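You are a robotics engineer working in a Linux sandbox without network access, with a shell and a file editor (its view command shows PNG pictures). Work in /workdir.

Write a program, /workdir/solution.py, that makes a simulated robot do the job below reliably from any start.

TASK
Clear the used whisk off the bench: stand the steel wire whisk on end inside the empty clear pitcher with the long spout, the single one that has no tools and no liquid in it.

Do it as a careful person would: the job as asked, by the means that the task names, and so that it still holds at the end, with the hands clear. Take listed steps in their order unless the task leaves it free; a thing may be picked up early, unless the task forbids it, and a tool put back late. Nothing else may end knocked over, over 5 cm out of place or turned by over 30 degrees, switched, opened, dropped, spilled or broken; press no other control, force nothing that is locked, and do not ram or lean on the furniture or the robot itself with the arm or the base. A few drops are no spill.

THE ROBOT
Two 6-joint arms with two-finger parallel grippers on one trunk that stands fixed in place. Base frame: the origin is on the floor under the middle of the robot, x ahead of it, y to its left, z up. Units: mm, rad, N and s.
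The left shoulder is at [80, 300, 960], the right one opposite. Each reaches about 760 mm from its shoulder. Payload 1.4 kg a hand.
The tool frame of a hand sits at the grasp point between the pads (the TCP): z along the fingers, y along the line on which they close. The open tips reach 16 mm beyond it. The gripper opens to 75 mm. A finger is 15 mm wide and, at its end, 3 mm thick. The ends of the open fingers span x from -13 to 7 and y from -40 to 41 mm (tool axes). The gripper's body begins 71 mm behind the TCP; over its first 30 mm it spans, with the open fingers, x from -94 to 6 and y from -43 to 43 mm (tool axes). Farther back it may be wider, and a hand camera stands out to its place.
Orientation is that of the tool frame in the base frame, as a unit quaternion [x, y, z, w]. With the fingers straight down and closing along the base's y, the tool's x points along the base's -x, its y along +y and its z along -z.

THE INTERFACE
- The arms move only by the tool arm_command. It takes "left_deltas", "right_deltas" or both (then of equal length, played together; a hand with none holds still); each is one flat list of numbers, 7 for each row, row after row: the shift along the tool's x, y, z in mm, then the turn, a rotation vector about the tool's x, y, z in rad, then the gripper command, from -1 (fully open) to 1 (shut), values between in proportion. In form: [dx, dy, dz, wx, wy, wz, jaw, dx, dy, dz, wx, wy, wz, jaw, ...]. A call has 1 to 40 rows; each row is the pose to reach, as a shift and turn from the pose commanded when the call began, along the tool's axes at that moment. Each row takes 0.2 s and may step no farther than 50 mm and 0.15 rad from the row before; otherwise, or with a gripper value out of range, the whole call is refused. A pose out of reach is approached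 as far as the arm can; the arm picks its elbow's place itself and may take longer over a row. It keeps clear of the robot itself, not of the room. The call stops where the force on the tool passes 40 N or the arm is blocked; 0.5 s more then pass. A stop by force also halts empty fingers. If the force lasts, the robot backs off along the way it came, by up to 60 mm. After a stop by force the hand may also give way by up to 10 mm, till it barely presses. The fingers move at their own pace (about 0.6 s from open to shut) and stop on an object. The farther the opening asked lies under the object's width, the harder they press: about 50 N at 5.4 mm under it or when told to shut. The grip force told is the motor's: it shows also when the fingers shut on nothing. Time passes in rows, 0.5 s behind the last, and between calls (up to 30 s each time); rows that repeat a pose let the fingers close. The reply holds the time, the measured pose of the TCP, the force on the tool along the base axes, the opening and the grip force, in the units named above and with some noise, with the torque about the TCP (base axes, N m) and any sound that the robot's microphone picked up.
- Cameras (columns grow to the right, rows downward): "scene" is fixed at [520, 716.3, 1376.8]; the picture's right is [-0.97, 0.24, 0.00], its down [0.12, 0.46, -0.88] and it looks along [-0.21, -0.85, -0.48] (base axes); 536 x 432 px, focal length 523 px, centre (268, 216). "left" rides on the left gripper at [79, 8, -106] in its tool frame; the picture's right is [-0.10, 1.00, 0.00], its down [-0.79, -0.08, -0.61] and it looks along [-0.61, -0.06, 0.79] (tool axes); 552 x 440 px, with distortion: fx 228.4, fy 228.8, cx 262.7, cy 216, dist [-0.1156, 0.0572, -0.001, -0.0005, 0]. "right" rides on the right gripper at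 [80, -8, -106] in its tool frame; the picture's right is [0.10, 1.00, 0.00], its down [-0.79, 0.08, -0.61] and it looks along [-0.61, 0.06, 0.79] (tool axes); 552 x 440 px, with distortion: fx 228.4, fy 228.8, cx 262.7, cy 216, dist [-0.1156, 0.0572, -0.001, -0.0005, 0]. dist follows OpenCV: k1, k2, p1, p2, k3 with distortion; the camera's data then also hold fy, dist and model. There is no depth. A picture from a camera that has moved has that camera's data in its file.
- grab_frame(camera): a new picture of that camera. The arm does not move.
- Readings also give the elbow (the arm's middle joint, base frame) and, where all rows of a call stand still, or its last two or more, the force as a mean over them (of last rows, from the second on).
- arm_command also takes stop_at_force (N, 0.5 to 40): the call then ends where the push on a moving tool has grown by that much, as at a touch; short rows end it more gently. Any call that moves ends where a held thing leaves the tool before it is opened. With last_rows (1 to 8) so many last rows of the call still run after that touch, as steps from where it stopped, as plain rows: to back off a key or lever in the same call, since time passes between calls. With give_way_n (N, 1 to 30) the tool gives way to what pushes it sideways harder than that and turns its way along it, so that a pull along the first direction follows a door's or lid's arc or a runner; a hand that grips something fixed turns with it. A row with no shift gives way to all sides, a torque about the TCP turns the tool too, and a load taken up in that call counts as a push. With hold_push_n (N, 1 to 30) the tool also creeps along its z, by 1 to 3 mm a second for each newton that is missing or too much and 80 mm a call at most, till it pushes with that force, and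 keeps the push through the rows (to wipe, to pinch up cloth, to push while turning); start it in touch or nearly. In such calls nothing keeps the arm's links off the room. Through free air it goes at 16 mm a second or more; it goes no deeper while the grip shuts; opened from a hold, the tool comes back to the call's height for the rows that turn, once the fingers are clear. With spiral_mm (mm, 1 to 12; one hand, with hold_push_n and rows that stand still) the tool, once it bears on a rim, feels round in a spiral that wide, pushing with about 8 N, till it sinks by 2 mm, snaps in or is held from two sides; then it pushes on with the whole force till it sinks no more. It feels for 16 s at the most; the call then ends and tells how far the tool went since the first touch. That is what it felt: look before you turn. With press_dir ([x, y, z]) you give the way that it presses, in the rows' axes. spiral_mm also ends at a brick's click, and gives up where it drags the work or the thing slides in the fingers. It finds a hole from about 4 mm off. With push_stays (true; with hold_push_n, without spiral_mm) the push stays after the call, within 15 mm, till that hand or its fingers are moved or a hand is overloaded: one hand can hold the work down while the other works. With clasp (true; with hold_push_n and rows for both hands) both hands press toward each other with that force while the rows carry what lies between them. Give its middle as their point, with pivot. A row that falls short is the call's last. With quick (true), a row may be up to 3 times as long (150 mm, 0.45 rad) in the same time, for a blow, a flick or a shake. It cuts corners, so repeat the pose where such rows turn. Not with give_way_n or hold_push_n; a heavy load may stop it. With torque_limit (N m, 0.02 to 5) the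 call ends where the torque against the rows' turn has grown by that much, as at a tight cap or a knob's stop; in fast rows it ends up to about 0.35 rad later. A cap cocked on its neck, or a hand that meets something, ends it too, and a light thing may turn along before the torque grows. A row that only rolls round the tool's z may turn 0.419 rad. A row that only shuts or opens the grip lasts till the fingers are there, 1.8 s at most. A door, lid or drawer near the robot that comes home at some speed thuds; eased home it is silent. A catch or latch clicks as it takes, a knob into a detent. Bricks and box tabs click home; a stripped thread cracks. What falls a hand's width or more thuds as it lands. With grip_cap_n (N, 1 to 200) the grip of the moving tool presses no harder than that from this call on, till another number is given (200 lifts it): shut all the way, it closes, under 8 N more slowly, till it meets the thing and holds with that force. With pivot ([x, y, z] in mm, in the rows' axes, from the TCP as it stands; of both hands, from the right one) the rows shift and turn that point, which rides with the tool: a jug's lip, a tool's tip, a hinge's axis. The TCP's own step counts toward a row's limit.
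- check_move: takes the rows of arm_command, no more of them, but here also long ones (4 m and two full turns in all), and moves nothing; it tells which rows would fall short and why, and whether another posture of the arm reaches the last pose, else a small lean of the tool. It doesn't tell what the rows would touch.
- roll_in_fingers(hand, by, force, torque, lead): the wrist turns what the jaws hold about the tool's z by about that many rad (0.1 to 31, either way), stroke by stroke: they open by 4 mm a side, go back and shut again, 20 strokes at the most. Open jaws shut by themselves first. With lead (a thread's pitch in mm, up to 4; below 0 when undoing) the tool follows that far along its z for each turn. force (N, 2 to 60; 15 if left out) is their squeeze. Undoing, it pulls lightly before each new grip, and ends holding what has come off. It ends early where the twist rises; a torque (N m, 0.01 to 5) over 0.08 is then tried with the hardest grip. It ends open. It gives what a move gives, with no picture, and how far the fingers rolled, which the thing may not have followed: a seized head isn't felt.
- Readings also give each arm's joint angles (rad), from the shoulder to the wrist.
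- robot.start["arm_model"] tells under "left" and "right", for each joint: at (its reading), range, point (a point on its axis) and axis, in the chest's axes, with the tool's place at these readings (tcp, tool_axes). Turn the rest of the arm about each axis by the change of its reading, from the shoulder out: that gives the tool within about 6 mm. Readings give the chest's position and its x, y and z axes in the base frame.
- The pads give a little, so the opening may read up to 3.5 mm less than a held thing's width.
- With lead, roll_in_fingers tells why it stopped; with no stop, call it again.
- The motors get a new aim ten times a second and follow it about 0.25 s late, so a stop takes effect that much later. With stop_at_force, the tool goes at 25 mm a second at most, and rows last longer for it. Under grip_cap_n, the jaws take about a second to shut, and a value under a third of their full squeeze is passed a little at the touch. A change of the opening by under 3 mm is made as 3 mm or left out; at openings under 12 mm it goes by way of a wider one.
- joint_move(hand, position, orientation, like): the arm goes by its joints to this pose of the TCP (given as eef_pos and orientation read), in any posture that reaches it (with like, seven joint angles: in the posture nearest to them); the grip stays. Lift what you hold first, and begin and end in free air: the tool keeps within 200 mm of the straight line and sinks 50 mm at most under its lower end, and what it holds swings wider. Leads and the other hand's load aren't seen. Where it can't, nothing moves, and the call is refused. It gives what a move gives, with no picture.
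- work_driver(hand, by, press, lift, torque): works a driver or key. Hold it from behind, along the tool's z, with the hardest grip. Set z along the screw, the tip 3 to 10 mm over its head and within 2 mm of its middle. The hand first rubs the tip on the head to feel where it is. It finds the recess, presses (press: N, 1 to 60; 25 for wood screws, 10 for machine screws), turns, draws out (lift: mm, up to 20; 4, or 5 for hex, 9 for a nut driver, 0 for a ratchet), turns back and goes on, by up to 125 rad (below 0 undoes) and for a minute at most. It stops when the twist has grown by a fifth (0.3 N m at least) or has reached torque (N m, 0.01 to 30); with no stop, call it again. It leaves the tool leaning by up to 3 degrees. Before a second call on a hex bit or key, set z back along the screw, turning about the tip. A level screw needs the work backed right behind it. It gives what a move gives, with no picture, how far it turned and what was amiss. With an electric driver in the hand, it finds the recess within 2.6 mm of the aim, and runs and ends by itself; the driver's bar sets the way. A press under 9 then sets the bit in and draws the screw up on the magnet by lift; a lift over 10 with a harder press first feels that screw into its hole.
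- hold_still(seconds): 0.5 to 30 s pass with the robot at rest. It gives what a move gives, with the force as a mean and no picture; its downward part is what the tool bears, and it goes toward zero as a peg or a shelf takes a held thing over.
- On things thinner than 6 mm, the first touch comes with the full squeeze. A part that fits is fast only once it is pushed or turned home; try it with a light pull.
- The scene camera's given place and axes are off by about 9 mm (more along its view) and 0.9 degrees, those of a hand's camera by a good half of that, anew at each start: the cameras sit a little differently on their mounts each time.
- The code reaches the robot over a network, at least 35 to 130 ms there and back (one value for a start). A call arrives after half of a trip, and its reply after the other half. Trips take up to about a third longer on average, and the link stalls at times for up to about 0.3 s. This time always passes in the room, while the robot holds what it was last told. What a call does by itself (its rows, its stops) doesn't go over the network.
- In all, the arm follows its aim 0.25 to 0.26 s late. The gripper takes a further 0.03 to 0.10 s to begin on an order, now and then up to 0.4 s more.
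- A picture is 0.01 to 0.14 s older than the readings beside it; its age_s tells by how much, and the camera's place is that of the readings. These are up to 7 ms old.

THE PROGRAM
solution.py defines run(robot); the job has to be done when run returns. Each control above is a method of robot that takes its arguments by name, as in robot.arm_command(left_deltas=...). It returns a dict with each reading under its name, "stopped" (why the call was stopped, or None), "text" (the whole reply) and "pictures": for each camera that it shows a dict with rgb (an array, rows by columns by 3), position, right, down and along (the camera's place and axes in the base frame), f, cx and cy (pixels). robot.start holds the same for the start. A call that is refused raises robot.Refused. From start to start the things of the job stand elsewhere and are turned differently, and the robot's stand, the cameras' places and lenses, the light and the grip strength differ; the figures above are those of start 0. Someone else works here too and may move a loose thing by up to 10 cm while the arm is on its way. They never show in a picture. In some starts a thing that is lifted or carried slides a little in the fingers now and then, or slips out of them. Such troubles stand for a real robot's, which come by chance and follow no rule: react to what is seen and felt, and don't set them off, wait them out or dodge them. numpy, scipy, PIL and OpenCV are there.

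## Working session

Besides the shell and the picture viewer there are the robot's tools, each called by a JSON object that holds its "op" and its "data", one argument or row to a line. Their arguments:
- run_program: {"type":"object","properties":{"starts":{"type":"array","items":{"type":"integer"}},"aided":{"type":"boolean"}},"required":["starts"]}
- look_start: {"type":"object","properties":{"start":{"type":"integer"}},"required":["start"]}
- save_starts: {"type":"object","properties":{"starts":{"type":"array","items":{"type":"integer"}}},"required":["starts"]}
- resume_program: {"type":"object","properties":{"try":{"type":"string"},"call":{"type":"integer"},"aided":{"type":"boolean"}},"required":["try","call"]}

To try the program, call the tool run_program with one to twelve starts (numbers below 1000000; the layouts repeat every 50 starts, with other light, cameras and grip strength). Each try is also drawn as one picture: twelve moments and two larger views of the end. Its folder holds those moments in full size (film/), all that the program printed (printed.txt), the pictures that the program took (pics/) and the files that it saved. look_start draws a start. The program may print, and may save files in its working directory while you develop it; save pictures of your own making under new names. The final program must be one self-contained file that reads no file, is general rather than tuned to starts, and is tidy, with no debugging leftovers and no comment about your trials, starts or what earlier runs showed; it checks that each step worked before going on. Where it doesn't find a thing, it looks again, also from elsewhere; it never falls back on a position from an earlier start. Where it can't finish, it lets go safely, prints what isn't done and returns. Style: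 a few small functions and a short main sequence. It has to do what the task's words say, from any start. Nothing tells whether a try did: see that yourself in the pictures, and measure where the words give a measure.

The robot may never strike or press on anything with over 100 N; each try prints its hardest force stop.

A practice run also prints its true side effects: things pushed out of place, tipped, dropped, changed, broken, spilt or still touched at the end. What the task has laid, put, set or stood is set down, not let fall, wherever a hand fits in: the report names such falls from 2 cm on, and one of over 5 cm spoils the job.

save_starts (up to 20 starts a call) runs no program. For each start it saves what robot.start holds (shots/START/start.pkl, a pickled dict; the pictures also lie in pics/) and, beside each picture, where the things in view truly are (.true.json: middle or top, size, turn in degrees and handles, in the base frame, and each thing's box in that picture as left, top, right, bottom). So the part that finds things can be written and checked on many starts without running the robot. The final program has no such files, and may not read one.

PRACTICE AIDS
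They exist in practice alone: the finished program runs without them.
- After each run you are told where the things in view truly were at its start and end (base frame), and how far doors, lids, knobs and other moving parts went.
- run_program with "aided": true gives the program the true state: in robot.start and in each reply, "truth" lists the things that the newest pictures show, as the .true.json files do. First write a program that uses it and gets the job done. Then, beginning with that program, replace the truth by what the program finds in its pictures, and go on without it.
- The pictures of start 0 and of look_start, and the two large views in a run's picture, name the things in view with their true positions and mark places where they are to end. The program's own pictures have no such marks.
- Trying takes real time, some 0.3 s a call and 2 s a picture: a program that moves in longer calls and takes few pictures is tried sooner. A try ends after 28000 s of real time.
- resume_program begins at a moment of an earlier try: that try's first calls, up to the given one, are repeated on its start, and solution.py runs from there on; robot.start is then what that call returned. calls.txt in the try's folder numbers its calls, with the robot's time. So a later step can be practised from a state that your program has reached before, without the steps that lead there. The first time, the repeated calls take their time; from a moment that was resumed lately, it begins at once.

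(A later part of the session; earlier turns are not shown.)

View /workdir/view/a.png

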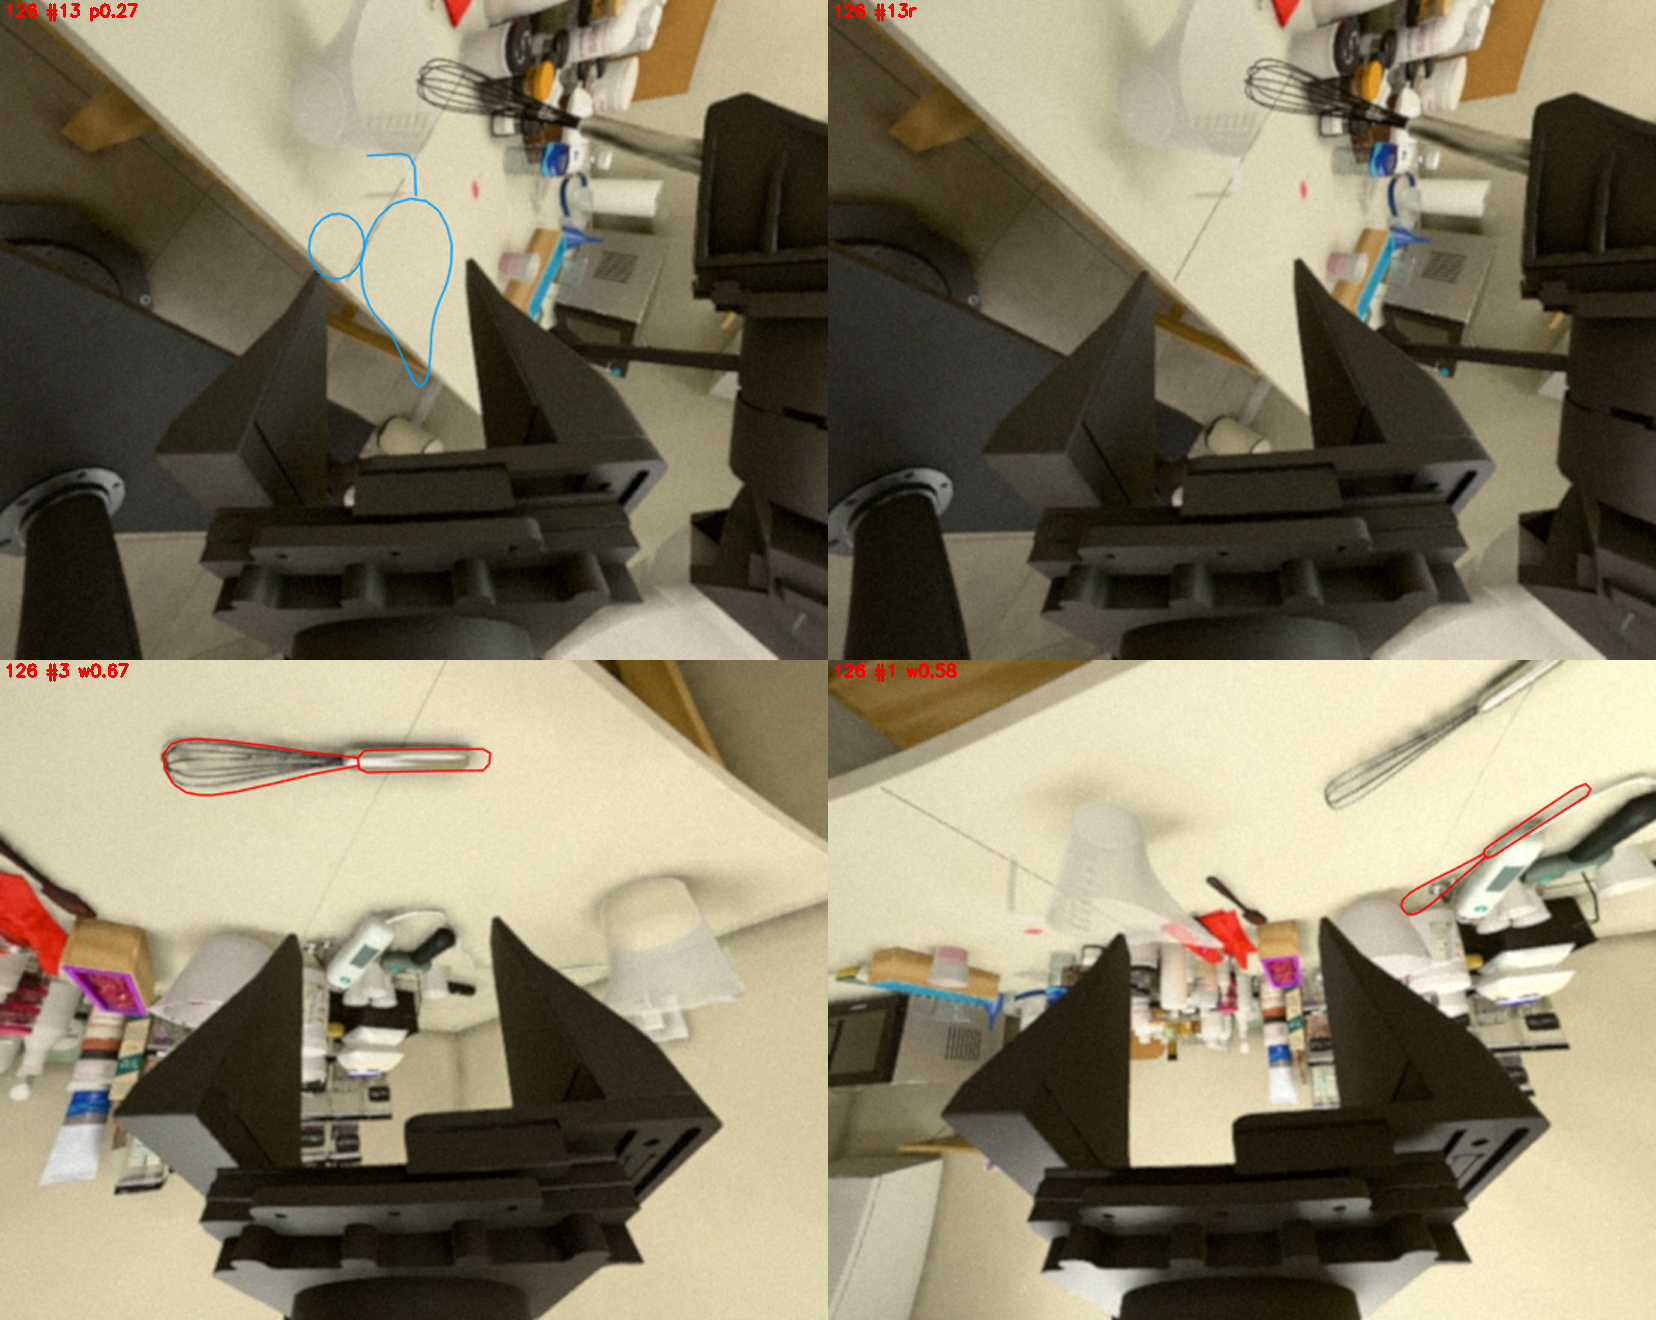

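```bash
cd /workdir; ls; wc -l src/*; cat build.sh; cat src/a_geom.py src/b_cam.py
```

```text
build.sh
dev
old
pics
runs
shots
solution.py
src
start0
trace.txt
view
  139 src/a_geom.py
   19 src/b_cam.py
  207 src/c_plan.py
  188 src/d_see.py
  109 src/e_arm.py
  311 src/f_job.py
  973 total
#!/bin/sh
cd /workdir
if [ "$1" = final ]; then cat src/[a-f]_*.py > solution.py; else cat src/[a-f]_*.py dev/spy.py > solution.py; fi
python -c "import ast;ast.parse(open('solution.py').read())" && wc -l solution.py
"""Stand the wire whisk on its head in the empty long-spout pitcher.

One hand picks the whisk up by its handle and passes it to the other, which lowers it into
the pitcher while the free hand's camera watches.  Units: mm, rad, N; poses are 4x4 matrices.
"""
from collections import namedtuple

import cv2
import numpy as np
from numpy.linalg import inv
from scipy.optimize import differential_evolution
from scipy.spatial.transform import Rotation, Slerp

X, Y, Z = np.eye(3)
DEG = np.pi / 180
RNG = np.random.default_rng(0)

# ---------------------------------------------------------------- sizes of the things
BENCH = 900.0
WHISK_LENGTH, NECK, HANDLE_RADIUS = 233.0, 135.0, 7.0
# A whisk's frame sits at the tip of its head, z toward the handle.  Rows: z, radius.
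HEAD = np.array([[0, 0], [1, 7], [5, 12], [12, 15.5], [25, 17], [45, 15.5], [70, 12], [100, 7], [NECK, 2.5]])
# A pitcher's frame sits under the middle of its floor, x toward the spout.
PITCHER_FLOOR, PITCHER_HEIGHT = 4.0, 148.0

# Things as balls (x, y, z, radius), to keep clear of.
WHISK_BALLS = np.array([[0, 0, z, r] for z, r in [(17, 18), (45, 18), (75, 15), (105, 12), (135, 12),
                                                  (160, 12), (190, 12), (222, 12)]])
PITCHER_BALLS = np.array([[0, 0, 40, 52], [0, 0, 90, 58], [75, 0, 115, 32], [105, 0, 132, 20], [128, 0, 142, 10],
                          [-85, 0, 130, 20], [-97, 0, 95, 16], [-97, 0, 65, 16]]
                         + [[44 * np.cos(a), 44 * np.sin(a), 122, 23] for a in np.arange(8) * 45 * DEG])
HAND_BALLS = np.array([[-2, 29, 6, 11], [-2, -29, 6, 11], [-12, 34, -20, 19], [-12, -34, -20, 19],
                       [-18, 38, -50, 25], [-18, -38, -50, 25], [-62, 32, -62, 22], [-62, -32, -62, 22],
                       [-44, 0, -88, 45], [-44, 0, -130, 35], [30, 0, -114, 14], [60, 0, -114, 14],
                       [88, 0, -116, 20]])

# ---------------------------------------------------------------- the arms
SIDE = {"left": 1, "right": -1}
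OTHER = {"left": "right", "right": "left"}
UPPER_ARM, FOREARM, FOREARM_BEND, FULL_STRETCH, WRIST = 264.0, 252.2, 0.2402, 514.0, 74.0
WRIST_TO_TCP = np.array([44.0, 0.0, 166.3])
JOINT_LOW = np.array([-1.5, -1.0, 0.5, -1.535, 0.035, -2.059])
JOINT_HIGH = np.array([1.5, 2.059, 2.7, 1.535, 3.106, 2.059])


def norm(v):
    return np.linalg.norm(v, axis=-1)


def unit(v):
    return v / norm(v)[..., None]


def shift(offset):
    """Poses that only translate."""
    pose = np.tile(np.eye(4), np.shape(offset)[:-1] + (1, 1))
    pose[..., :3, 3] = offset
    return pose


def turn(axis, angle=1.0):
    """Poses that only rotate."""
    vector = np.asarray(angle)[..., None] * axis
    pose = shift(np.zeros(vector.shape))
    pose[..., :3, :3] = Rotation.from_rotvec(vector.reshape(-1, 3)).as_matrix().reshape(vector.shape + (3,))
    return pose


def place(pose, points):
    """Points given in a pose's own frame, in the outer frame."""
    return points @ np.swapaxes(pose[..., :3, :3], -1, -2) + pose[..., None, :3, 3]


def place_balls(pose, balls):
    centres = place(pose, balls[:, :3])
    return np.concatenate([centres, np.broadcast_to(balls[:, 3:], centres.shape[:-1] + (1,))], -1)


def origin(pose):
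    return pose[..., :3, 3]


def apart(pose, other):
    """Distance between two poses as seen from above."""
    return norm((origin(pose) - origin(other))[..., :2])


def angle_between(poses, others):
    return Rotation.from_matrix((inv(poses) @ others)[..., :3, :3]).magnitude()


def links(hand, joints):
    """Poses of the elbow, the two wrist joints and the tool."""
    side, q = SIDE[hand], np.moveaxis(joints, -1, 0)
    shoulder = shift([60, 300 * side, 960]) @ turn(Z, -side * q[0]) @ shift(20 * X) @ turn(Y, q[1])
    elbow = shoulder @ shift(UPPER_ARM * Z) @ turn(Y, q[2] - FOREARM_BEND)
    pitch = elbow @ shift(FOREARM * Z) @ turn(Y, q[3] + FOREARM_BEND)
    yaw = pitch @ shift(WRIST * Z) @ turn(X, -side * (q[4] - np.pi / 2))
    return elbow, pitch, yaw, yaw @ turn(Z, -side * q[5]) @ shift(WRIST_TO_TCP)


def solve(hand, tool):
    """Joint angles for tool poses, and their slack to the limits in rad or 200 mm of stretch (below 0: none)."""
    side = SIDE[hand]
    wrist = place(tool, -WRIST_TO_TCP[None])[..., 0, :] - [60, 300 * side, 960]
    heading = np.arctan2(wrist[..., 1], wrist[..., 0])
    m = turn(Z, -heading) @ tool
    pitch = (np.arctan2(m[..., 0, 2], m[..., 2, 2]) + 0.5) % (2 * np.pi) - 0.5
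    out = norm(wrist[..., :2]) - 20 - WRIST * np.sin(pitch)
    up = wrist[..., 2] - WRIST * np.cos(pitch)
    bend = np.arccos(np.clip((out ** 2 + up ** 2 - UPPER_ARM ** 2 - FOREARM ** 2) / (2 * UPPER_ARM * FOREARM), -1, 1))
    lift = np.arctan2(out, up) - np.arctan2(FOREARM * np.sin(bend), UPPER_ARM + FOREARM * np.cos(bend))
    joints = np.stack([-side * heading, lift, bend + FOREARM_BEND, pitch - lift - bend - FOREARM_BEND,
                       np.pi / 2 + side * np.arcsin(np.clip(m[..., 1, 2], -1, 1)),
                       -side * np.arctan2(m[..., 1, 0], m[..., 1, 1])], -1)
    stretch = (FULL_STRETCH - np.hypot(out, up)) / 200
    return joints, np.minimum(np.minimum(joints - JOINT_LOW, JOINT_HIGH - joints).min(-1), stretch)


def arm_balls(hand, joints, held=None):
    """An arm as balls; held is the whisk's pose in the tool's frame, if it is to be counted in."""
    elbow, pitch, yaw, tool = links(hand, joints)
    parts = [place_balls(tool, HAND_BALLS),
             place_balls(yaw, np.array([[0, 0, 0, 42], [-65, 0, -5, 42]])),
             place_balls(pitch, np.array([[0, 0, 0, 45]])),
             place_balls(elbow, np.array([[0, 0, z, 40] for z in (0, 60, 120, 180)]))]
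    if held is not None:
        parts.append(place_balls(tool @ held, WHISK_BALLS))
    return np.concatenate(parts, -2)


def gap(balls, others):
    """Least distance between two sets of balls."""
    a, b = balls[..., :, None, :], others[..., None, :, :]
    return (norm(a[..., :3] - b[..., :3]) - a[..., 3] - b[..., 3]).min((-1, -2))


def over_bench(balls):
    return (balls[..., 2] - balls[..., 3]).min(-1) - BENCH


# ---------------------------------------------------------------- cameras
def camera_pose(picture):
    pose = shift(np.asarray(picture["position"], float))
    pose[:3, :3] = np.transpose([picture["right"], picture["down"], picture["along"]])
    return pose


def pixels(picture, seen):
    """Where points given in the camera's frame lie in its picture."""
    depth = np.maximum(seen[..., 2], 1e-3)
    x, y = np.clip(seen[..., 0] / depth, -3, 3), np.clip(seen[..., 1] / depth, -3, 3)
    k1, k2, p1, p2 = (float(k) for k in picture.get("dist", np.zeros(4))[:4])
    r2 = x * x + y * y
    gain = 1 + r2 * (k1 + k2 * r2)
    return np.stack([picture["cx"] + picture["f"] * (x * gain + 2 * p1 * x * y + p2 * (r2 + 2 * x * x)),
                     picture["cy"] + picture.get("fy", picture["f"]) * (y * gain + 2 * p2 * x * y + p1 * (r2 + 2 * y * y))],
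                    -1)
```

```bash
cd /workdir; cat src/c_plan.py
```

```text
# ---------------------------------------------------------------- planning
PICK_ALONG, PASS_ALONG = 154.0, 206.0   # where on the whisk the two hands grip
ASIDE = np.array([85.0, 0.0, 195.0])    # where the whisk's tip waits, from the pitcher toward the shoulder
HOVER = np.array([0.0, 0.0, 188.0])     # where it is before it goes in
LEAN = 13 * DEG                         # the lean it is left with
BACK = shift(-70 * Z)                   # from a grip to where the fingers are clear of it
BARRED = 1000.0                         # the cost of what must not be
# A lying whisk, in a frame on the bench under its middle.
LYING = shift(12 * Z) @ turn(Z, np.pi) @ turn(Y, -np.pi / 2 - 0.042) @ shift(-WHISK_LENGTH / 2 * Z)


class Setback(Exception):
    """A step did not work out."""


def search(cost, bounds, first=4000, count=600, rounds=8, step=None):
    """The cheapest parameters within bounds and their cost: ever fewer samples go on, in ever smaller steps."""
    def rate(samples):
        parts = np.array_split(samples.reshape(-1, len(low)), samples[..., 0].size // 1000 + 1)
        return np.concatenate([cost(*part.T) for part in parts]).reshape(samples.shape[:-1])

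    low, high = np.array(bounds, float).T
    step = 0.03 * (high - low) if step is None else np.array(step)
    pool = RNG.uniform(low, high, (first, len(low)))
    costs = rate(pool)
    for done in np.linspace(0, 1, rounds):
        keep = np.argsort(costs)[:int(np.ceil((count / 15) ** (1 - done)))]
        moves = 0.15 ** done * step * RNG.standard_cauchy((len(keep), count // len(keep), len(low)))
        tries = np.clip(pool[keep, None] + moves, low, high)
        tries, costs = np.concatenate([pool[keep, None], tries], 1), np.c_[costs[keep], rate(tries)]
        pool, costs = tries[np.arange(len(keep)), costs.argmin(1)], costs.min(1)
    return pool[0], costs[0]


def polish(cost, rough, margin):
    """The cheapest parameters within a margin of rough ones, and their cost."""
    result = differential_evolution(lambda p: cost(*p), np.c_[rough - margin, rough + margin], x0=rough, maxiter=50,
                                    strategy="currenttobest1bin", recombination=0.9, tol=0, polish=False, rng=RNG,
                                    vectorized=True, updating="deferred")
    return result.x, result.fun


def plan(cost, bounds, purpose, **options):
    found, price = search(cost, bounds, **options)
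    if price >= BARRED:
        raise Setback(f"no clear pose within reach {purpose}")
    return found


def want(value, least, enough):
    """A cost that is 0 for a value that is enough, 1 at its least and barred below that."""
    short = (enough - value) / (enough - least)
    return np.where(short > 1, BARRED * short, np.maximum(short, 0) ** 2)


def vectors(*columns):
    return np.stack(np.broadcast_arrays(*columns), -1)


def grip_pose(along, slant, side):
    """Tool poses in the whisk's frame, with the fingers coming from its +x.

    along: where on its axis; slant: how far the fingers point toward the head;
    side: above 0 with the hand's camera toward the head, else toward the handle's end.
    """
    return shift(along * Z) @ turn(Y, -np.pi / 2 - slant) @ turn(Z, np.pi * (side > 0))


def over(tool):
    """Where a hand waits before it goes down to a grip on the bench."""
    return shift(25 * Z) @ tool @ shift(-45 * Z)


def plan_pick(hand, whisk, obstacles):
    """The tool pose with which a hand best takes the lying whisk by its handle, and what that costs."""
    def tools(slant, lean, side):
        tool = whisk @ turn(Z, lean) @ grip_pose(PICK_ALONG, slant, side)
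        tips = place(tool, np.array([[x, y, 16] for x in (-8, 5) for y in (-10, 10)]))
        return tool @ shift(((tips[..., 2].min(-1) - BENCH) / -tool[..., 2, 2])[..., None] * Z)

    def cost(slant, lean, side):
        tool = tools(slant, lean, side)
        joints, slack = solve(hand, np.stack([tool, over(tool)]))
        camera_low = -slant * np.sign(side)
        return ((lean / DEG / 10) ** 2 + (slant / DEG / 25) ** 2 + want(camera_low, -28 * DEG, -20 * DEG)
                + 4 * want(slack.min(0), 0, 0.15) + 15 * want(gap(arm_balls(hand, joints), obstacles).min(0), 5, 50)
                + (side > 0) * 2 * np.maximum(slant / DEG / 20 + 0.5, 0))

    found, price = search(cost, [(-42 * DEG, 42 * DEG), (-42 * DEG, 42 * DEG), (-1, 1)], first=1500, count=200)
    return tools(*found), price


def plan_lay(hand, held, middle, obstacles):
    """A tool pose that lays the held whisk on the free part of the bench, where both hands reach it."""
    def whisks(y, yaw, spin):
        return shift(vectors(middle, y, BENCH)) @ turn(Z, yaw) @ LYING @ turn(Z, spin)

    def cost(y, yaw, spin):
        tool = whisks(y, yaw, spin) @ inv(held)
        joints, slack = solve(hand, np.stack([tool, over(tool)]))
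        room = gap(arm_balls(hand, joints, held), obstacles).min(0)
        return (4 * want(slack.min(0), 0, 0.15) + 15 * want(room, 10, 80) + 10 * want(-tool[..., 2, 2], 0.6, 1)
                + (tool[..., 2, 1] / 0.15) ** 2 + ((y - 50) / 100) ** 2)

    return whisks(*plan(cost, [(-250, 350), (-4, 4), (-4, 4)], "to lay the whisk down")) @ inv(held)


def plan_pass(giver, held, middle, obstacles):
    """Tool poses of the giver and the taker for passing the whisk, low over the free part of the bench.

    The taker's camera is to see the handle from ahead of the giver's fingers, against the wall or the bench's top.
    """
    taker = OTHER[giver]
    back = np.stack([np.eye(4), BACK])[:, None]

    def tools(x, y, z, heading, pitch, roll, round_whisk, slant):
        give = shift(vectors(x, y * SIDE[giver], z)) @ turn(Z, heading * SIDE[giver]) @ turn(Y, pitch) @ turn(Z, roll)
        return give, give @ held @ turn(Z, round_whisk) @ grip_pose(PASS_ALONG, slant, 1) @ shift(11 * Z)

    def cost(*parameters):
        give, take = tools(*parameters)
        (q_give, slack_give), (q_take, slack_take) = solve(giver, give @ back), solve(taker, take @ back)
        price = 6 * want(np.minimum(slack_give, slack_take).min(0), 0.05, 0.3)
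        ok = price < BARRED
        giving, taking = arm_balls(giver, q_give[0, ok]), arm_balls(taker, q_take[:, ok])
        whisk = place_balls(give[ok] @ held, WHISK_BALLS)
        both = np.concatenate([giving, *taking, whisk], -2)
        below = whisk * [1, 1, 0, 1] + [0, 0, BENCH + 80, 0]
        price[ok] += (8 * want(gap(both, obstacles), 30, 100) + 8 * want(over_bench(both), 30, 60)
                      + 12 * want(gap(giving, taking[0]), 5, 30) + 6 * want(gap(below, obstacles), 0, 80)
                      + (whisk[:, 4, 2] - BENCH) / 100 + np.abs(whisk[:, 4, 0] - middle) / 40)
        sight = (take @ turn(Y, -18 * DEG))[:, :3, 2]
        return (price + 3 * BARRED * ~ok + 6 * want(np.abs(sight[:, 2] + 0.05), -0.01, 0.6)
                + 5 * want(-(sight * give[:, :3, 2]).sum(-1), -1.01, 0))

    return tools(*plan(cost, [(450, 660), (-160, 240), (980, 1200), (-1.8, 0.4), (1.2, 2.9), (-2.5, 2.5), (-4, 4),
                              (10 * DEG, 28 * DEG)], "to pass the whisk", first=70000, count=2000, rounds=10))


def plan_insert(hand, held, pitcher):
    """Poses of the whisk beside the pitcher, over it and on its floor, leaning away from the spout; their cost."""
    to_shoulder = place(inv(pitcher), np.array([[60, 300 * SIDE[hand], 0]]))[0]
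    homeward = np.arctan2(to_shoulder[1], to_shoulder[0])

    def whisks(toward, spin, entry):
        above = [turn(Z, homeward) @ shift(tip) @ turn(Y, entry) @ turn(Z, spin - homeward) for tip in (ASIDE, HOVER)]
        down = turn(Z, toward) @ shift(10 * X + PITCHER_FLOOR * Z) @ turn(Y, LEAN) @ turn(Z, spin - toward)
        return pitcher @ np.stack([*above, down])

    def cost(toward, spin, entry):
        joints, slack = solve(hand, whisks(toward, spin, entry) @ inv(held))
        room = gap(arm_balls(hand, joints[-1]), place_balls(pitcher, PITCHER_BALLS))
        return (6 * want(slack.min(0), 0.04, 0.3) + 6 * want(room, 5, 40) + ((toward - np.pi) / DEG / 70) ** 2
                + (entry / DEG / 25) ** 2 + (joints[..., 4] - np.pi / 2).mean(0) ** 2)

    found, price = search(cost, [(90 * DEG, 270 * DEG), (-4, 4), (0, 30 * DEG)], first=1500, count=200)
    return whisks(*found), price


def plan_route(hand, start, goal, held, obstacles):
    """Joint angles to go through from start to goal, bent away from the direct way as far as needed."""
    t = np.linspace(0, 1, 21)[:, None, None]

    def routes(*detour):
        early, late = vectors(*detour[:6]), vectors(*detour[6:])
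        return start + t * (goal - start) + 3 * t * (1 - t) * ((1 - t) * early + t * late)

    def cost(*detour):
        joints = routes(*detour)
        balls = arm_balls(hand, joints, held)
        room = np.minimum(gap(balls, obstacles), over_bench(balls))
        wanted = np.minimum(55, np.minimum(room[0] + 200 * t[..., 0], room[-1] + 200 * (1 - t[..., 0])))
        slack = np.minimum(joints - JOINT_LOW, JOINT_HIGH - joints).min(-1)
        return (norm(np.diff(balls[..., :3], axis=0)).mean(-1).sum(0) / 30 + np.maximum(wanted - room, 0).max(0)
                + want(room.min(0) - np.minimum(room[[0, -1]].min(0) - 5, 15), 0, 5)
                + want(slack.min(0) - np.minimum(slack[[0, -1]].min(0) - 0.01, 0.03), 0, 0.01))

    direct = np.zeros((12, 1))
    if cost(*direct)[0] > norm(np.diff(arm_balls(hand, routes(*direct), held)[..., :3], axis=0)).mean(-1).sum() / 30 + 4:
        direct = plan(cost, [(-1, 1)] * 12, "on the way", first=200, count=60, rounds=6)
    return routes(*direct)[:, 0]


def plan_view(arm, points, obstacles, eyes):
    """A tool pose from which the hand's camera sees the points beside its fingers, from above and unlike other eyes."""
    rows, columns = arm.picture["rgb"].shape[:2]
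    middle = points.mean(0)

    def cameras(heading, rise, distance, roll, nod, pan):
        return (shift(middle) @ turn(Z, heading) @ turn(Y, np.pi / 2 + rise) @ shift(-distance[..., None] * Z)
                @ turn(Z, roll - np.pi / 2) @ turn(X, -nod) @ turn(Y, pan))

    def cost(heading, rise, distance, *turns):
        camera = cameras(heading, rise, distance, *turns)
        joints, slack = solve(arm.hand, camera @ inv(arm.mount))
        balls = arm_balls(arm.hand, joints)
        u, v = np.moveaxis(pixels(arm.picture, place(inv(camera), points)), -1, 0)
        inside = np.minimum.reduce([u, columns - u, v, rows - v, np.maximum(185 - v, np.abs(u - columns / 2) - 190)])
        again = sum(np.exp(8 * (unit(origin(camera) - middle) @ unit(eye - middle) - 1)) for eye in eyes)
        return (distance / 100 - 3 * np.sin(rise) + 3 * again + 3 * want(inside.min(-1), 0, 45) + want(slack, 0.05, 0.2)
                + 3 * want(np.minimum(gap(balls, obstacles), over_bench(balls) - 110), 35, 80)
                + 0.15 * norm(joints - arm.joints))

    bounds = [(-2.2, 2.2), (0.4, 1.5), (240, 600), (1.2, 5.1), (0, 0.7), (-0.6, 0.6)]
    return cameras(*plan(cost, bounds, "to look from", first=8000, count=600)) @ inv(arm.mount)
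```

```bash
cd /workdir; cat src/d_see.py src/e_arm.py
```

```text
# ---------------------------------------------------------------- seeing
def line(corners, count):
    """Points at even distances along a chain of straight pieces."""
    corners = np.array(corners, float)
    way = np.r_[0, np.cumsum(norm(np.diff(corners, axis=0)))]
    return np.stack([np.interp(np.linspace(0, way[-1], count), way, column) for column in corners.T], -1)


def blur(image, sigma):
    return cv2.GaussianBlur(image, (0, 0), sigma)


HALF_RIM = np.array([[-58, 0, 134], [-55, 20, 134], [-45, 38, 134], [-29, 51, 134], [-10, 59, 134], [15, 59, 134],
                     [36, 51, 134], [51, 40, 134], [64, 31, 136], [80, 24.5, 138], [103, 18, 143], [123, 11, 147],
                     [131, 6, 148], [134, 0, 148]])
RIM = line(np.r_[HALF_RIM, HALF_RIM[-2::-1] * [1, -1, 1]], 48)
FOOT = place(turn(Z, np.linspace(0, 2 * np.pi, 20)), np.array([[40, 0, 3]]))[:, 0]
WALL = line([[40, 0, 3], [60, 0, 134]], 11)
WIRE = line([[0, side * r, z] for side in (-1, 1) for z, r in HEAD[::side]], 33)
HANDLE = line([[0, 4.5, NECK], [0, 7, NECK + 5], [0, 7, 229], [0, 4.5, 233], [0, -4.5, 233], [0, -7, 229],
               [0, -7, NECK + 5], [0, -4.5, NECK], [0, 4.5, NECK]], 33)
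ROOTS = line([[0, 7, 100], [0, 2.5, NECK]], 8)
BEYOND = line([[0, 7, WHISK_LENGTH + 2], [0, 7, WHISK_LENGTH + 20]], 5)
GIRTH = [(z, np.interp(z, *HEAD.T) if z < NECK else HANDLE_RADIUS) for z in np.linspace(5, 229, 21)]
INSIDE = np.array([[0, part * r, z] for z, r in GIRTH for part in (-0.6, 0, 0.6)])
BESIDE = np.array([[0, side * (r + 10), z] for z, r in GIRTH[::2] for side in (-1, 1)]
                  + [[0, y, z] for y in (-5, 0, 5) for z in (-10, WHISK_LENGTH + 10)])
HOOK = line([[-60, 8, 133], [-87, 8, 132], [-97, 8, 123], [-100, 8, 62]], 9)


def edge_field(rgb):
    """For each pixel the doubled direction of the edge there, about as long for faint edges as for strong ones."""
    colours = rgb.astype(np.float32)
    image = blur(np.dstack([colours.mean(2), 1.5 * (colours[..., 2] - colours[..., :2].mean(2))]), 0.8)
    down, right = np.gradient(image, axis=(0, 1))
    energy = (right ** 2 + down ** 2).sum(2)
    around = blur(energy, 3)
    scale = (around + blur(energy, 1)) / 2 + 2 * max(np.percentile(around, 25), 0.1)
    return np.dstack([(down ** 2 - right ** 2).sum(2), -2 * (right * down).sum(2)]) / scale[..., None]


def darkness(rgb):
    """How much darker each pixel is than the bright ground near it, from 0 to 1."""
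    grey = blur(rgb.astype(np.float32).mean(2), 1.2)
    ground = blur(cv2.morphologyEx(grey, cv2.MORPH_CLOSE, np.ones((41, 41))), 4)
    return 1 - grey / np.maximum(ground, 0.7 * np.percentile(grey, 80))


def sample(image, spots, outside=0):
    spots = spots.reshape(-1, *spots.shape[-2:]).astype(np.float32)
    return cv2.remap(image, spots, None, cv2.INTER_LINEAR, borderValue=outside)


def follows(field, lines):
    """How surely lines in a picture follow its edges: about 0 by chance, 1 for long lines on clear edges."""
    steps = np.concatenate([np.diff(spots, axis=-2) for spots in lines], -2)
    found = sample(field, np.concatenate([spots[..., 1:, :] for spots in lines], -2) - steps / 2)
    (across, down), lengths = np.moveaxis(steps, -1, 0), norm(steps) + 1e-6
    agreement = (found[..., 0] * (across ** 2 - down ** 2) + found[..., 1] * 2 * across * down) / lengths
    return agreement.sum(-1) / np.sqrt(lengths.sum(-1) * np.maximum(lengths.sum(-1), 450))


def toward_camera(seen):
    """The same poses, turned about their z till their x points to the camera."""
    eye = origin(inv(seen))
    return seen @ turn(Z, np.arctan2(eye[..., 1], eye[..., 0]))


# A thing's pose on the bench, its pose in the camera's frame, and how well it matches there.
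Sighting = namedtuple("Sighting", "pose seen score")


class View:
    """A picture, with a camera that may truly be turned a little about a pivot."""

    def __init__(self, name, picture, pivot=None):
        self.name, self.picture, self.rgb, self.camera = name, picture, picture["rgb"], camera_pose(picture)
        self.eye = origin(self.camera)
        self.pivot, self.doubt = (self.eye, 0.8 * DEG) if pivot is None else (pivot, 4 * DEG)
        edges = edge_field(self.rgb)
        self.edges = [blur(edges, sigma) - blur(edges, 8) for sigma in (2.0, 0.8)]
        self.darkness = darkness(self.rgb)

    def spots(self, seen, points):
        return pixels(self.picture, place(seen, points))

    def on_bench(self, height, x, y, yaw, nod, roll):
        """A thing's pose on the bench and in the camera's frame, if the camera is off by nod and roll."""
        ray = unit(vectors(x, y, BENCH + height) - self.eye)
        error = turn(np.asarray(nod)[..., None] * unit(np.cross(Z, ray)) + np.asarray(roll)[..., None] * ray)
        camera = shift(self.pivot) @ error @ shift(-self.pivot) @ self.camera
        ray = (error[..., :3, :3] @ ray[..., None])[..., 0]
        reach = (BENCH + height - origin(camera)[..., 2:]) / np.minimum(ray[..., 2:], -0.1)
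        pose = shift(origin(camera) + reach * ray - height * Z) @ turn(Z, yaw)
        return pose, inv(camera) @ pose

    def find(self, thing, area):
        """The pose on the bench at which a thing matches best within an area."""
        def cost(sharp, x, y, yaw, nod, roll):
            pose, seen = self.on_bench(thing.height, x, y, yaw, nod, roll)
            outside = norm(origin(pose)[:, :2] - np.clip(origin(pose)[:, :2], *area.T))
            return 0.012 * (nod ** 2 + roll ** 2) / self.doubt ** 2 + outside / 200 - thing.match(self, seen, sharp)

        first = int(np.diff(area).prod() / 40) + 2000
        step = np.array([2, 2, 0.1, self.doubt / 3, self.doubt / 3])
        errors = [(-2.8 * self.doubt, 2.8 * self.doubt)] * 2
        rough = sorted((search(lambda *p: cost(False, *p), [*area, (yaw, yaw + 1.7), *errors], first, first // 8 + 150,
                               10, step) for yaw in np.arange(4) * np.pi / 2), key=lambda result: result[1])
        found, price = min((polish(lambda *p: cost(True, *p), start, np.array([12, 12, 0.15, self.doubt, self.doubt]))
                            for start, _ in rough[:2]), key=lambda result: result[1])
        return Sighting(*self.on_bench(thing.height, *found), -price)

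    def pitcher_match(self, seen, sharp):
        eye, facing = origin(inv(seen)), toward_camera(seen)
        half = np.arccos(np.clip((40 + 0.15 * eye[..., 2]) / norm(eye[..., :2]), -1, 1))
        return follows(self.edges[sharp], [self.spots(facing @ turn(Z, side * half), WALL) for side in (-1, 1)]
                       + [self.spots(seen, points) for points in (RIM, FOOT, HOOK, HOOK * [1, -1, 1])])

    def shading(self, facing, parts, plainly_dark):
        """Whether so many sevenths of a whisk, from its tip on, are half dark and have plain ground round them."""
        beside = BESIDE[BESIDE[:, 2] < parts * WHISK_LENGTH / 6]
        ground = np.abs(sample(self.darkness, self.spots(facing, beside), outside=0.3)).mean(-1)
        dark = sample(self.darkness, self.spots(facing, INSIDE[:9 * parts])).reshape(-1, parts, 9).mean(-1)
        return np.interp(dark, [0, plainly_dark, 0.4, 0.7], [0, 1, 1, -1]).mean(-1) - 3 * ground

    def whisk_match(self, seen, sharp):
        facing = toward_camera(seen)
        lines = [self.spots(facing, points) for points in (WIRE, WIRE * [1, 0.4, 1], HANDLE)]
        return 0.5 * self.shading(facing, 7, 0.2) + follows(self.edges[sharp], lines)

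    def head_match(self, seen, sharp):
        facing = toward_camera(seen)
        lines = [self.spots(facing, WIRE * [1, part, 1]) for part in (1, 1, 0.4)]
        return 0.3 * self.shading(facing, 4, 0.1) + follows(self.edges[sharp], lines)

    def lying_match(self, seen, sharp):
        return self.whisk_match(seen @ LYING, sharp)

    def handle_match(self, seen, sharp):
        """The outline of the handle, which does not go on beyond its end, and of the wires next to it."""
        facing = toward_camera(seen)
        lines = [self.spots(facing, points) for points in (HANDLE, ROOTS, ROOTS * [1, -1, 1], BEYOND, BEYOND * [1, -1, 1])]
        return follows(self.edges[sharp], lines[:3]) - 0.4 * follows(self.edges[sharp], lines[3:])

    def near_match(self, seen, sharp):
        return 0.6 * (self.handle_match(seen, sharp) + self.whisk_match(seen, sharp))

    def since(self, earlier):
        """A view of only what has become darker since an earlier one from the same place."""
        now, then = (blur(view.rgb.astype(np.float32).mean(2), 0.7) + 12 for view in (self, earlier))
        ratio = now / then
        change = 230 * np.minimum(ratio / np.median(ratio[then > np.median(then)]), 1)
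        return View(self.name, {**self.picture, "rgb": np.dstack([change] * 3)})


def box(*ranges):
    return np.stack(np.meshgrid(*ranges), -1).reshape(-1, 3).astype(float)


# How a thing is recognised, the height of its middle, the corners round it, and the scores that are fair and sure.
Thing = namedtuple("Thing", "name match height corners fair sure")
PITCHER = Thing("pitcher", View.pitcher_match, 70, box((-85, 110), (-60, 60), (0, PITCHER_HEIGHT)), 0.35, 0.52)
WHISK = Thing("whisk", View.lying_match, 12, box((-140, 140), (-50, 50), 0), 0.48, 0.57)


def around(pose, distance):
    return origin(pose)[:2, None] + [-distance, distance]


def refit(guess, along, sightings, slack, tilt):
    """A whisk's pose near a guess, and how well it matches.

    sightings: pairs of a match and the pose of the guess's outer frame in that camera's frame.
    The guess may be off by slack at the point along its axis, and by tilt about that point.
    """
    def poses(x, y, z, about_x, about_y):
        return guess @ shift(vectors(x, y, z + along)) @ turn(vectors(about_x, about_y, 0)) @ shift(-along * Z)

    def cost(sharp, *parameters):
        return (0.01 * norm(vectors(*parameters) / doubt) ** 2
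                - sum(match(frame @ poses(*parameters), sharp) for match, frame in sightings))

    doubt = np.array([slack] * 3 + [tilt] * 2)
    rough, _ = search(lambda *p: cost(False, *p), np.c_[-3 * doubt, 3 * doubt], 8000, 1500, 10, doubt / 6)
    found, price = polish(lambda *p: cost(True, *p), rough, doubt)
    return poses(*found), -price


# ---------------------------------------------------------------- moving
class Arm:
    """One arm: its readings, the pose it was last told, and the whisk's pose in its hand if it holds it."""

    def __init__(self, robot, hand):
        self.robot, self.hand = robot, hand
        self.read(robot.start)
        self.aim, self.opening, self.held = self.pose, 75.0, None
        self.picture = robot.start["pictures"][hand]
        self.mount = inv(self.pose) @ camera_pose(self.picture)
        self.home = shift([290, 250 * SIDE[hand], 1140]) @ turn(Z, -15 * DEG * SIDE[hand]) @ turn(Y, 148 * DEG)
        self.way_out = shift([-20, 0, max(BENCH + 110 - origin(self.pose)[2], 0)]) @ self.pose

    def read(self, reply):
        self.pose = shift(np.array(reply[self.hand + "_eef_pos"], float))
        self.pose[:3, :3] = Rotation.from_quat(reply[self.hand + "_orientation"]).as_matrix()
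        self.joints = np.delete(reply[self.hand + "_joint angles"], 2)
        self.width = reply[self.hand + "_width"]

    def grips_handle(self):
        return 8 < self.width < 19

    def balls(self):
        return arm_balls(self.hand, self.joints, self.held)

    def play(self, poses, openings, **options):
        """Send rows; a stop on the way or the loss of the whisk is a setback."""
        for first in range(0, len(poses), 40):
            rows, widths = inv(self.aim) @ poses[first:first + 40], openings[first:first + 40]
            table = np.c_[origin(rows), Rotation.from_matrix(rows[:, :3, :3]).as_rotvec(), 1 - 2 * widths / 75]
            reply = self.robot.arm_command(**{self.hand + "_deltas": table.ravel().tolist()}, **options)
            self.read(reply)
            fell_short = reply["stopped"] or "out of reach" in reply["text"]
            self.aim, self.opening = self.pose if fell_short else self.aim @ rows[-1], widths[-1]
            if self.held is not None and not self.grips_handle():
                self.held = None
                raise Setback(f"the whisk left the {self.hand} hand")
            if reply["stopped"]:
                raise Setback(f"the {self.hand} arm stopped: {reply['stopped']}")

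    def set_jaw(self, *openings, **options):
        widths = np.array(openings + openings[-1:] * 2, float)
        self.play(np.tile(self.aim, (len(widths), 1, 1)), widths, **options)

    def follow(self, poses, step):
        """Go through closely spaced poses, at most a step in each row."""
        poses = np.concatenate([self.aim[None], poses])
        lengths = np.maximum(norm(np.diff(origin(poses), axis=0)) / step, angle_between(poses[:-1], poses[1:]) / 0.13)
        way = np.r_[0, np.cumsum(lengths + 1e-9)]
        marks = np.linspace(0, way[-1], int(np.ceil(way[-1])) + 1)[1:]
        rows = shift(np.stack([np.interp(marks, way, column) for column in origin(poses).T], -1))
        rows[:, :3, :3] = Slerp(way, Rotation.from_matrix(poses[:, :3, :3]))(marks).as_matrix()
        self.play(rows, np.full(len(rows), self.opening))

    def go(self, pose):
        self.follow(pose[None], 25)

    def go_exactly(self, pose):
        """Straight to a pose, making up for the distance at which the soft joints come to rest."""
        self.go(pose)
        for _ in range(2):
            miss = origin(pose) - origin(self.pose)
            if norm(miss) > 45:
                raise Setback(f"the {self.hand} arm did not get to where it was sent")
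            if norm(miss) > 3:
                self.go(shift(miss) @ self.aim)

    def travel(self, pose, obstacles):
        """To a pose by the joints, round the obstacles."""
        route = plan_route(self.hand, solve(self.hand, self.aim)[0], solve(self.hand, pose)[0], self.held, obstacles)
        self.follow(links(self.hand, route[1:])[-1], 40)

    def move_in(self, pose):
        """Straight to a pose among things, keeping the way out in mind."""
        if self.way_out is None:
            self.way_out = self.aim
        self.go_exactly(pose)

    def move_out(self):
        if self.way_out is not None:
            self.go(self.way_out)
            self.way_out = None

    def touch_down(self, limit):
        """Creep down till the tool no longer follows, and stay in light touch."""
        for _ in range(int(limit / 6)):
            before = origin(self.pose)[2]
            self.go(shift(-6 * Z) @ self.aim)
            if before - origin(self.pose)[2] < 2.2 and origin(self.pose)[2] - origin(self.aim)[2] > 9:
                return self.go(shift(6 * Z) @ self.aim)
        raise Setback(f"the {self.hand} hand felt nothing under it")

    def let_go(self, way_out):
        """Open slowly, then take the hand away."""
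        self.held, self.way_out = None, way_out
        self.set_jaw(14, 17, 20, 24, 30, 40, 55)
        self.move_out()

    def park(self, obstacles):
        """Go home, by an absolute move in the end if the rows have drifted."""
        if not np.allclose(self.aim, self.home, atol=1e-3):
            self.travel(self.home, obstacles)
        if norm(origin(self.pose) - origin(self.home)) > 18 or angle_between(self.pose, self.home) > 5 * DEG:
            self.read(self.robot.joint_move(hand=self.hand, position=origin(self.home).tolist(),
                                            orientation=Rotation.from_matrix(self.home[:3, :3]).as_quat().tolist(),
                                            like=np.insert(solve(self.hand, self.home)[0], 2, 0).tolist()))
            self.aim = self.home
```

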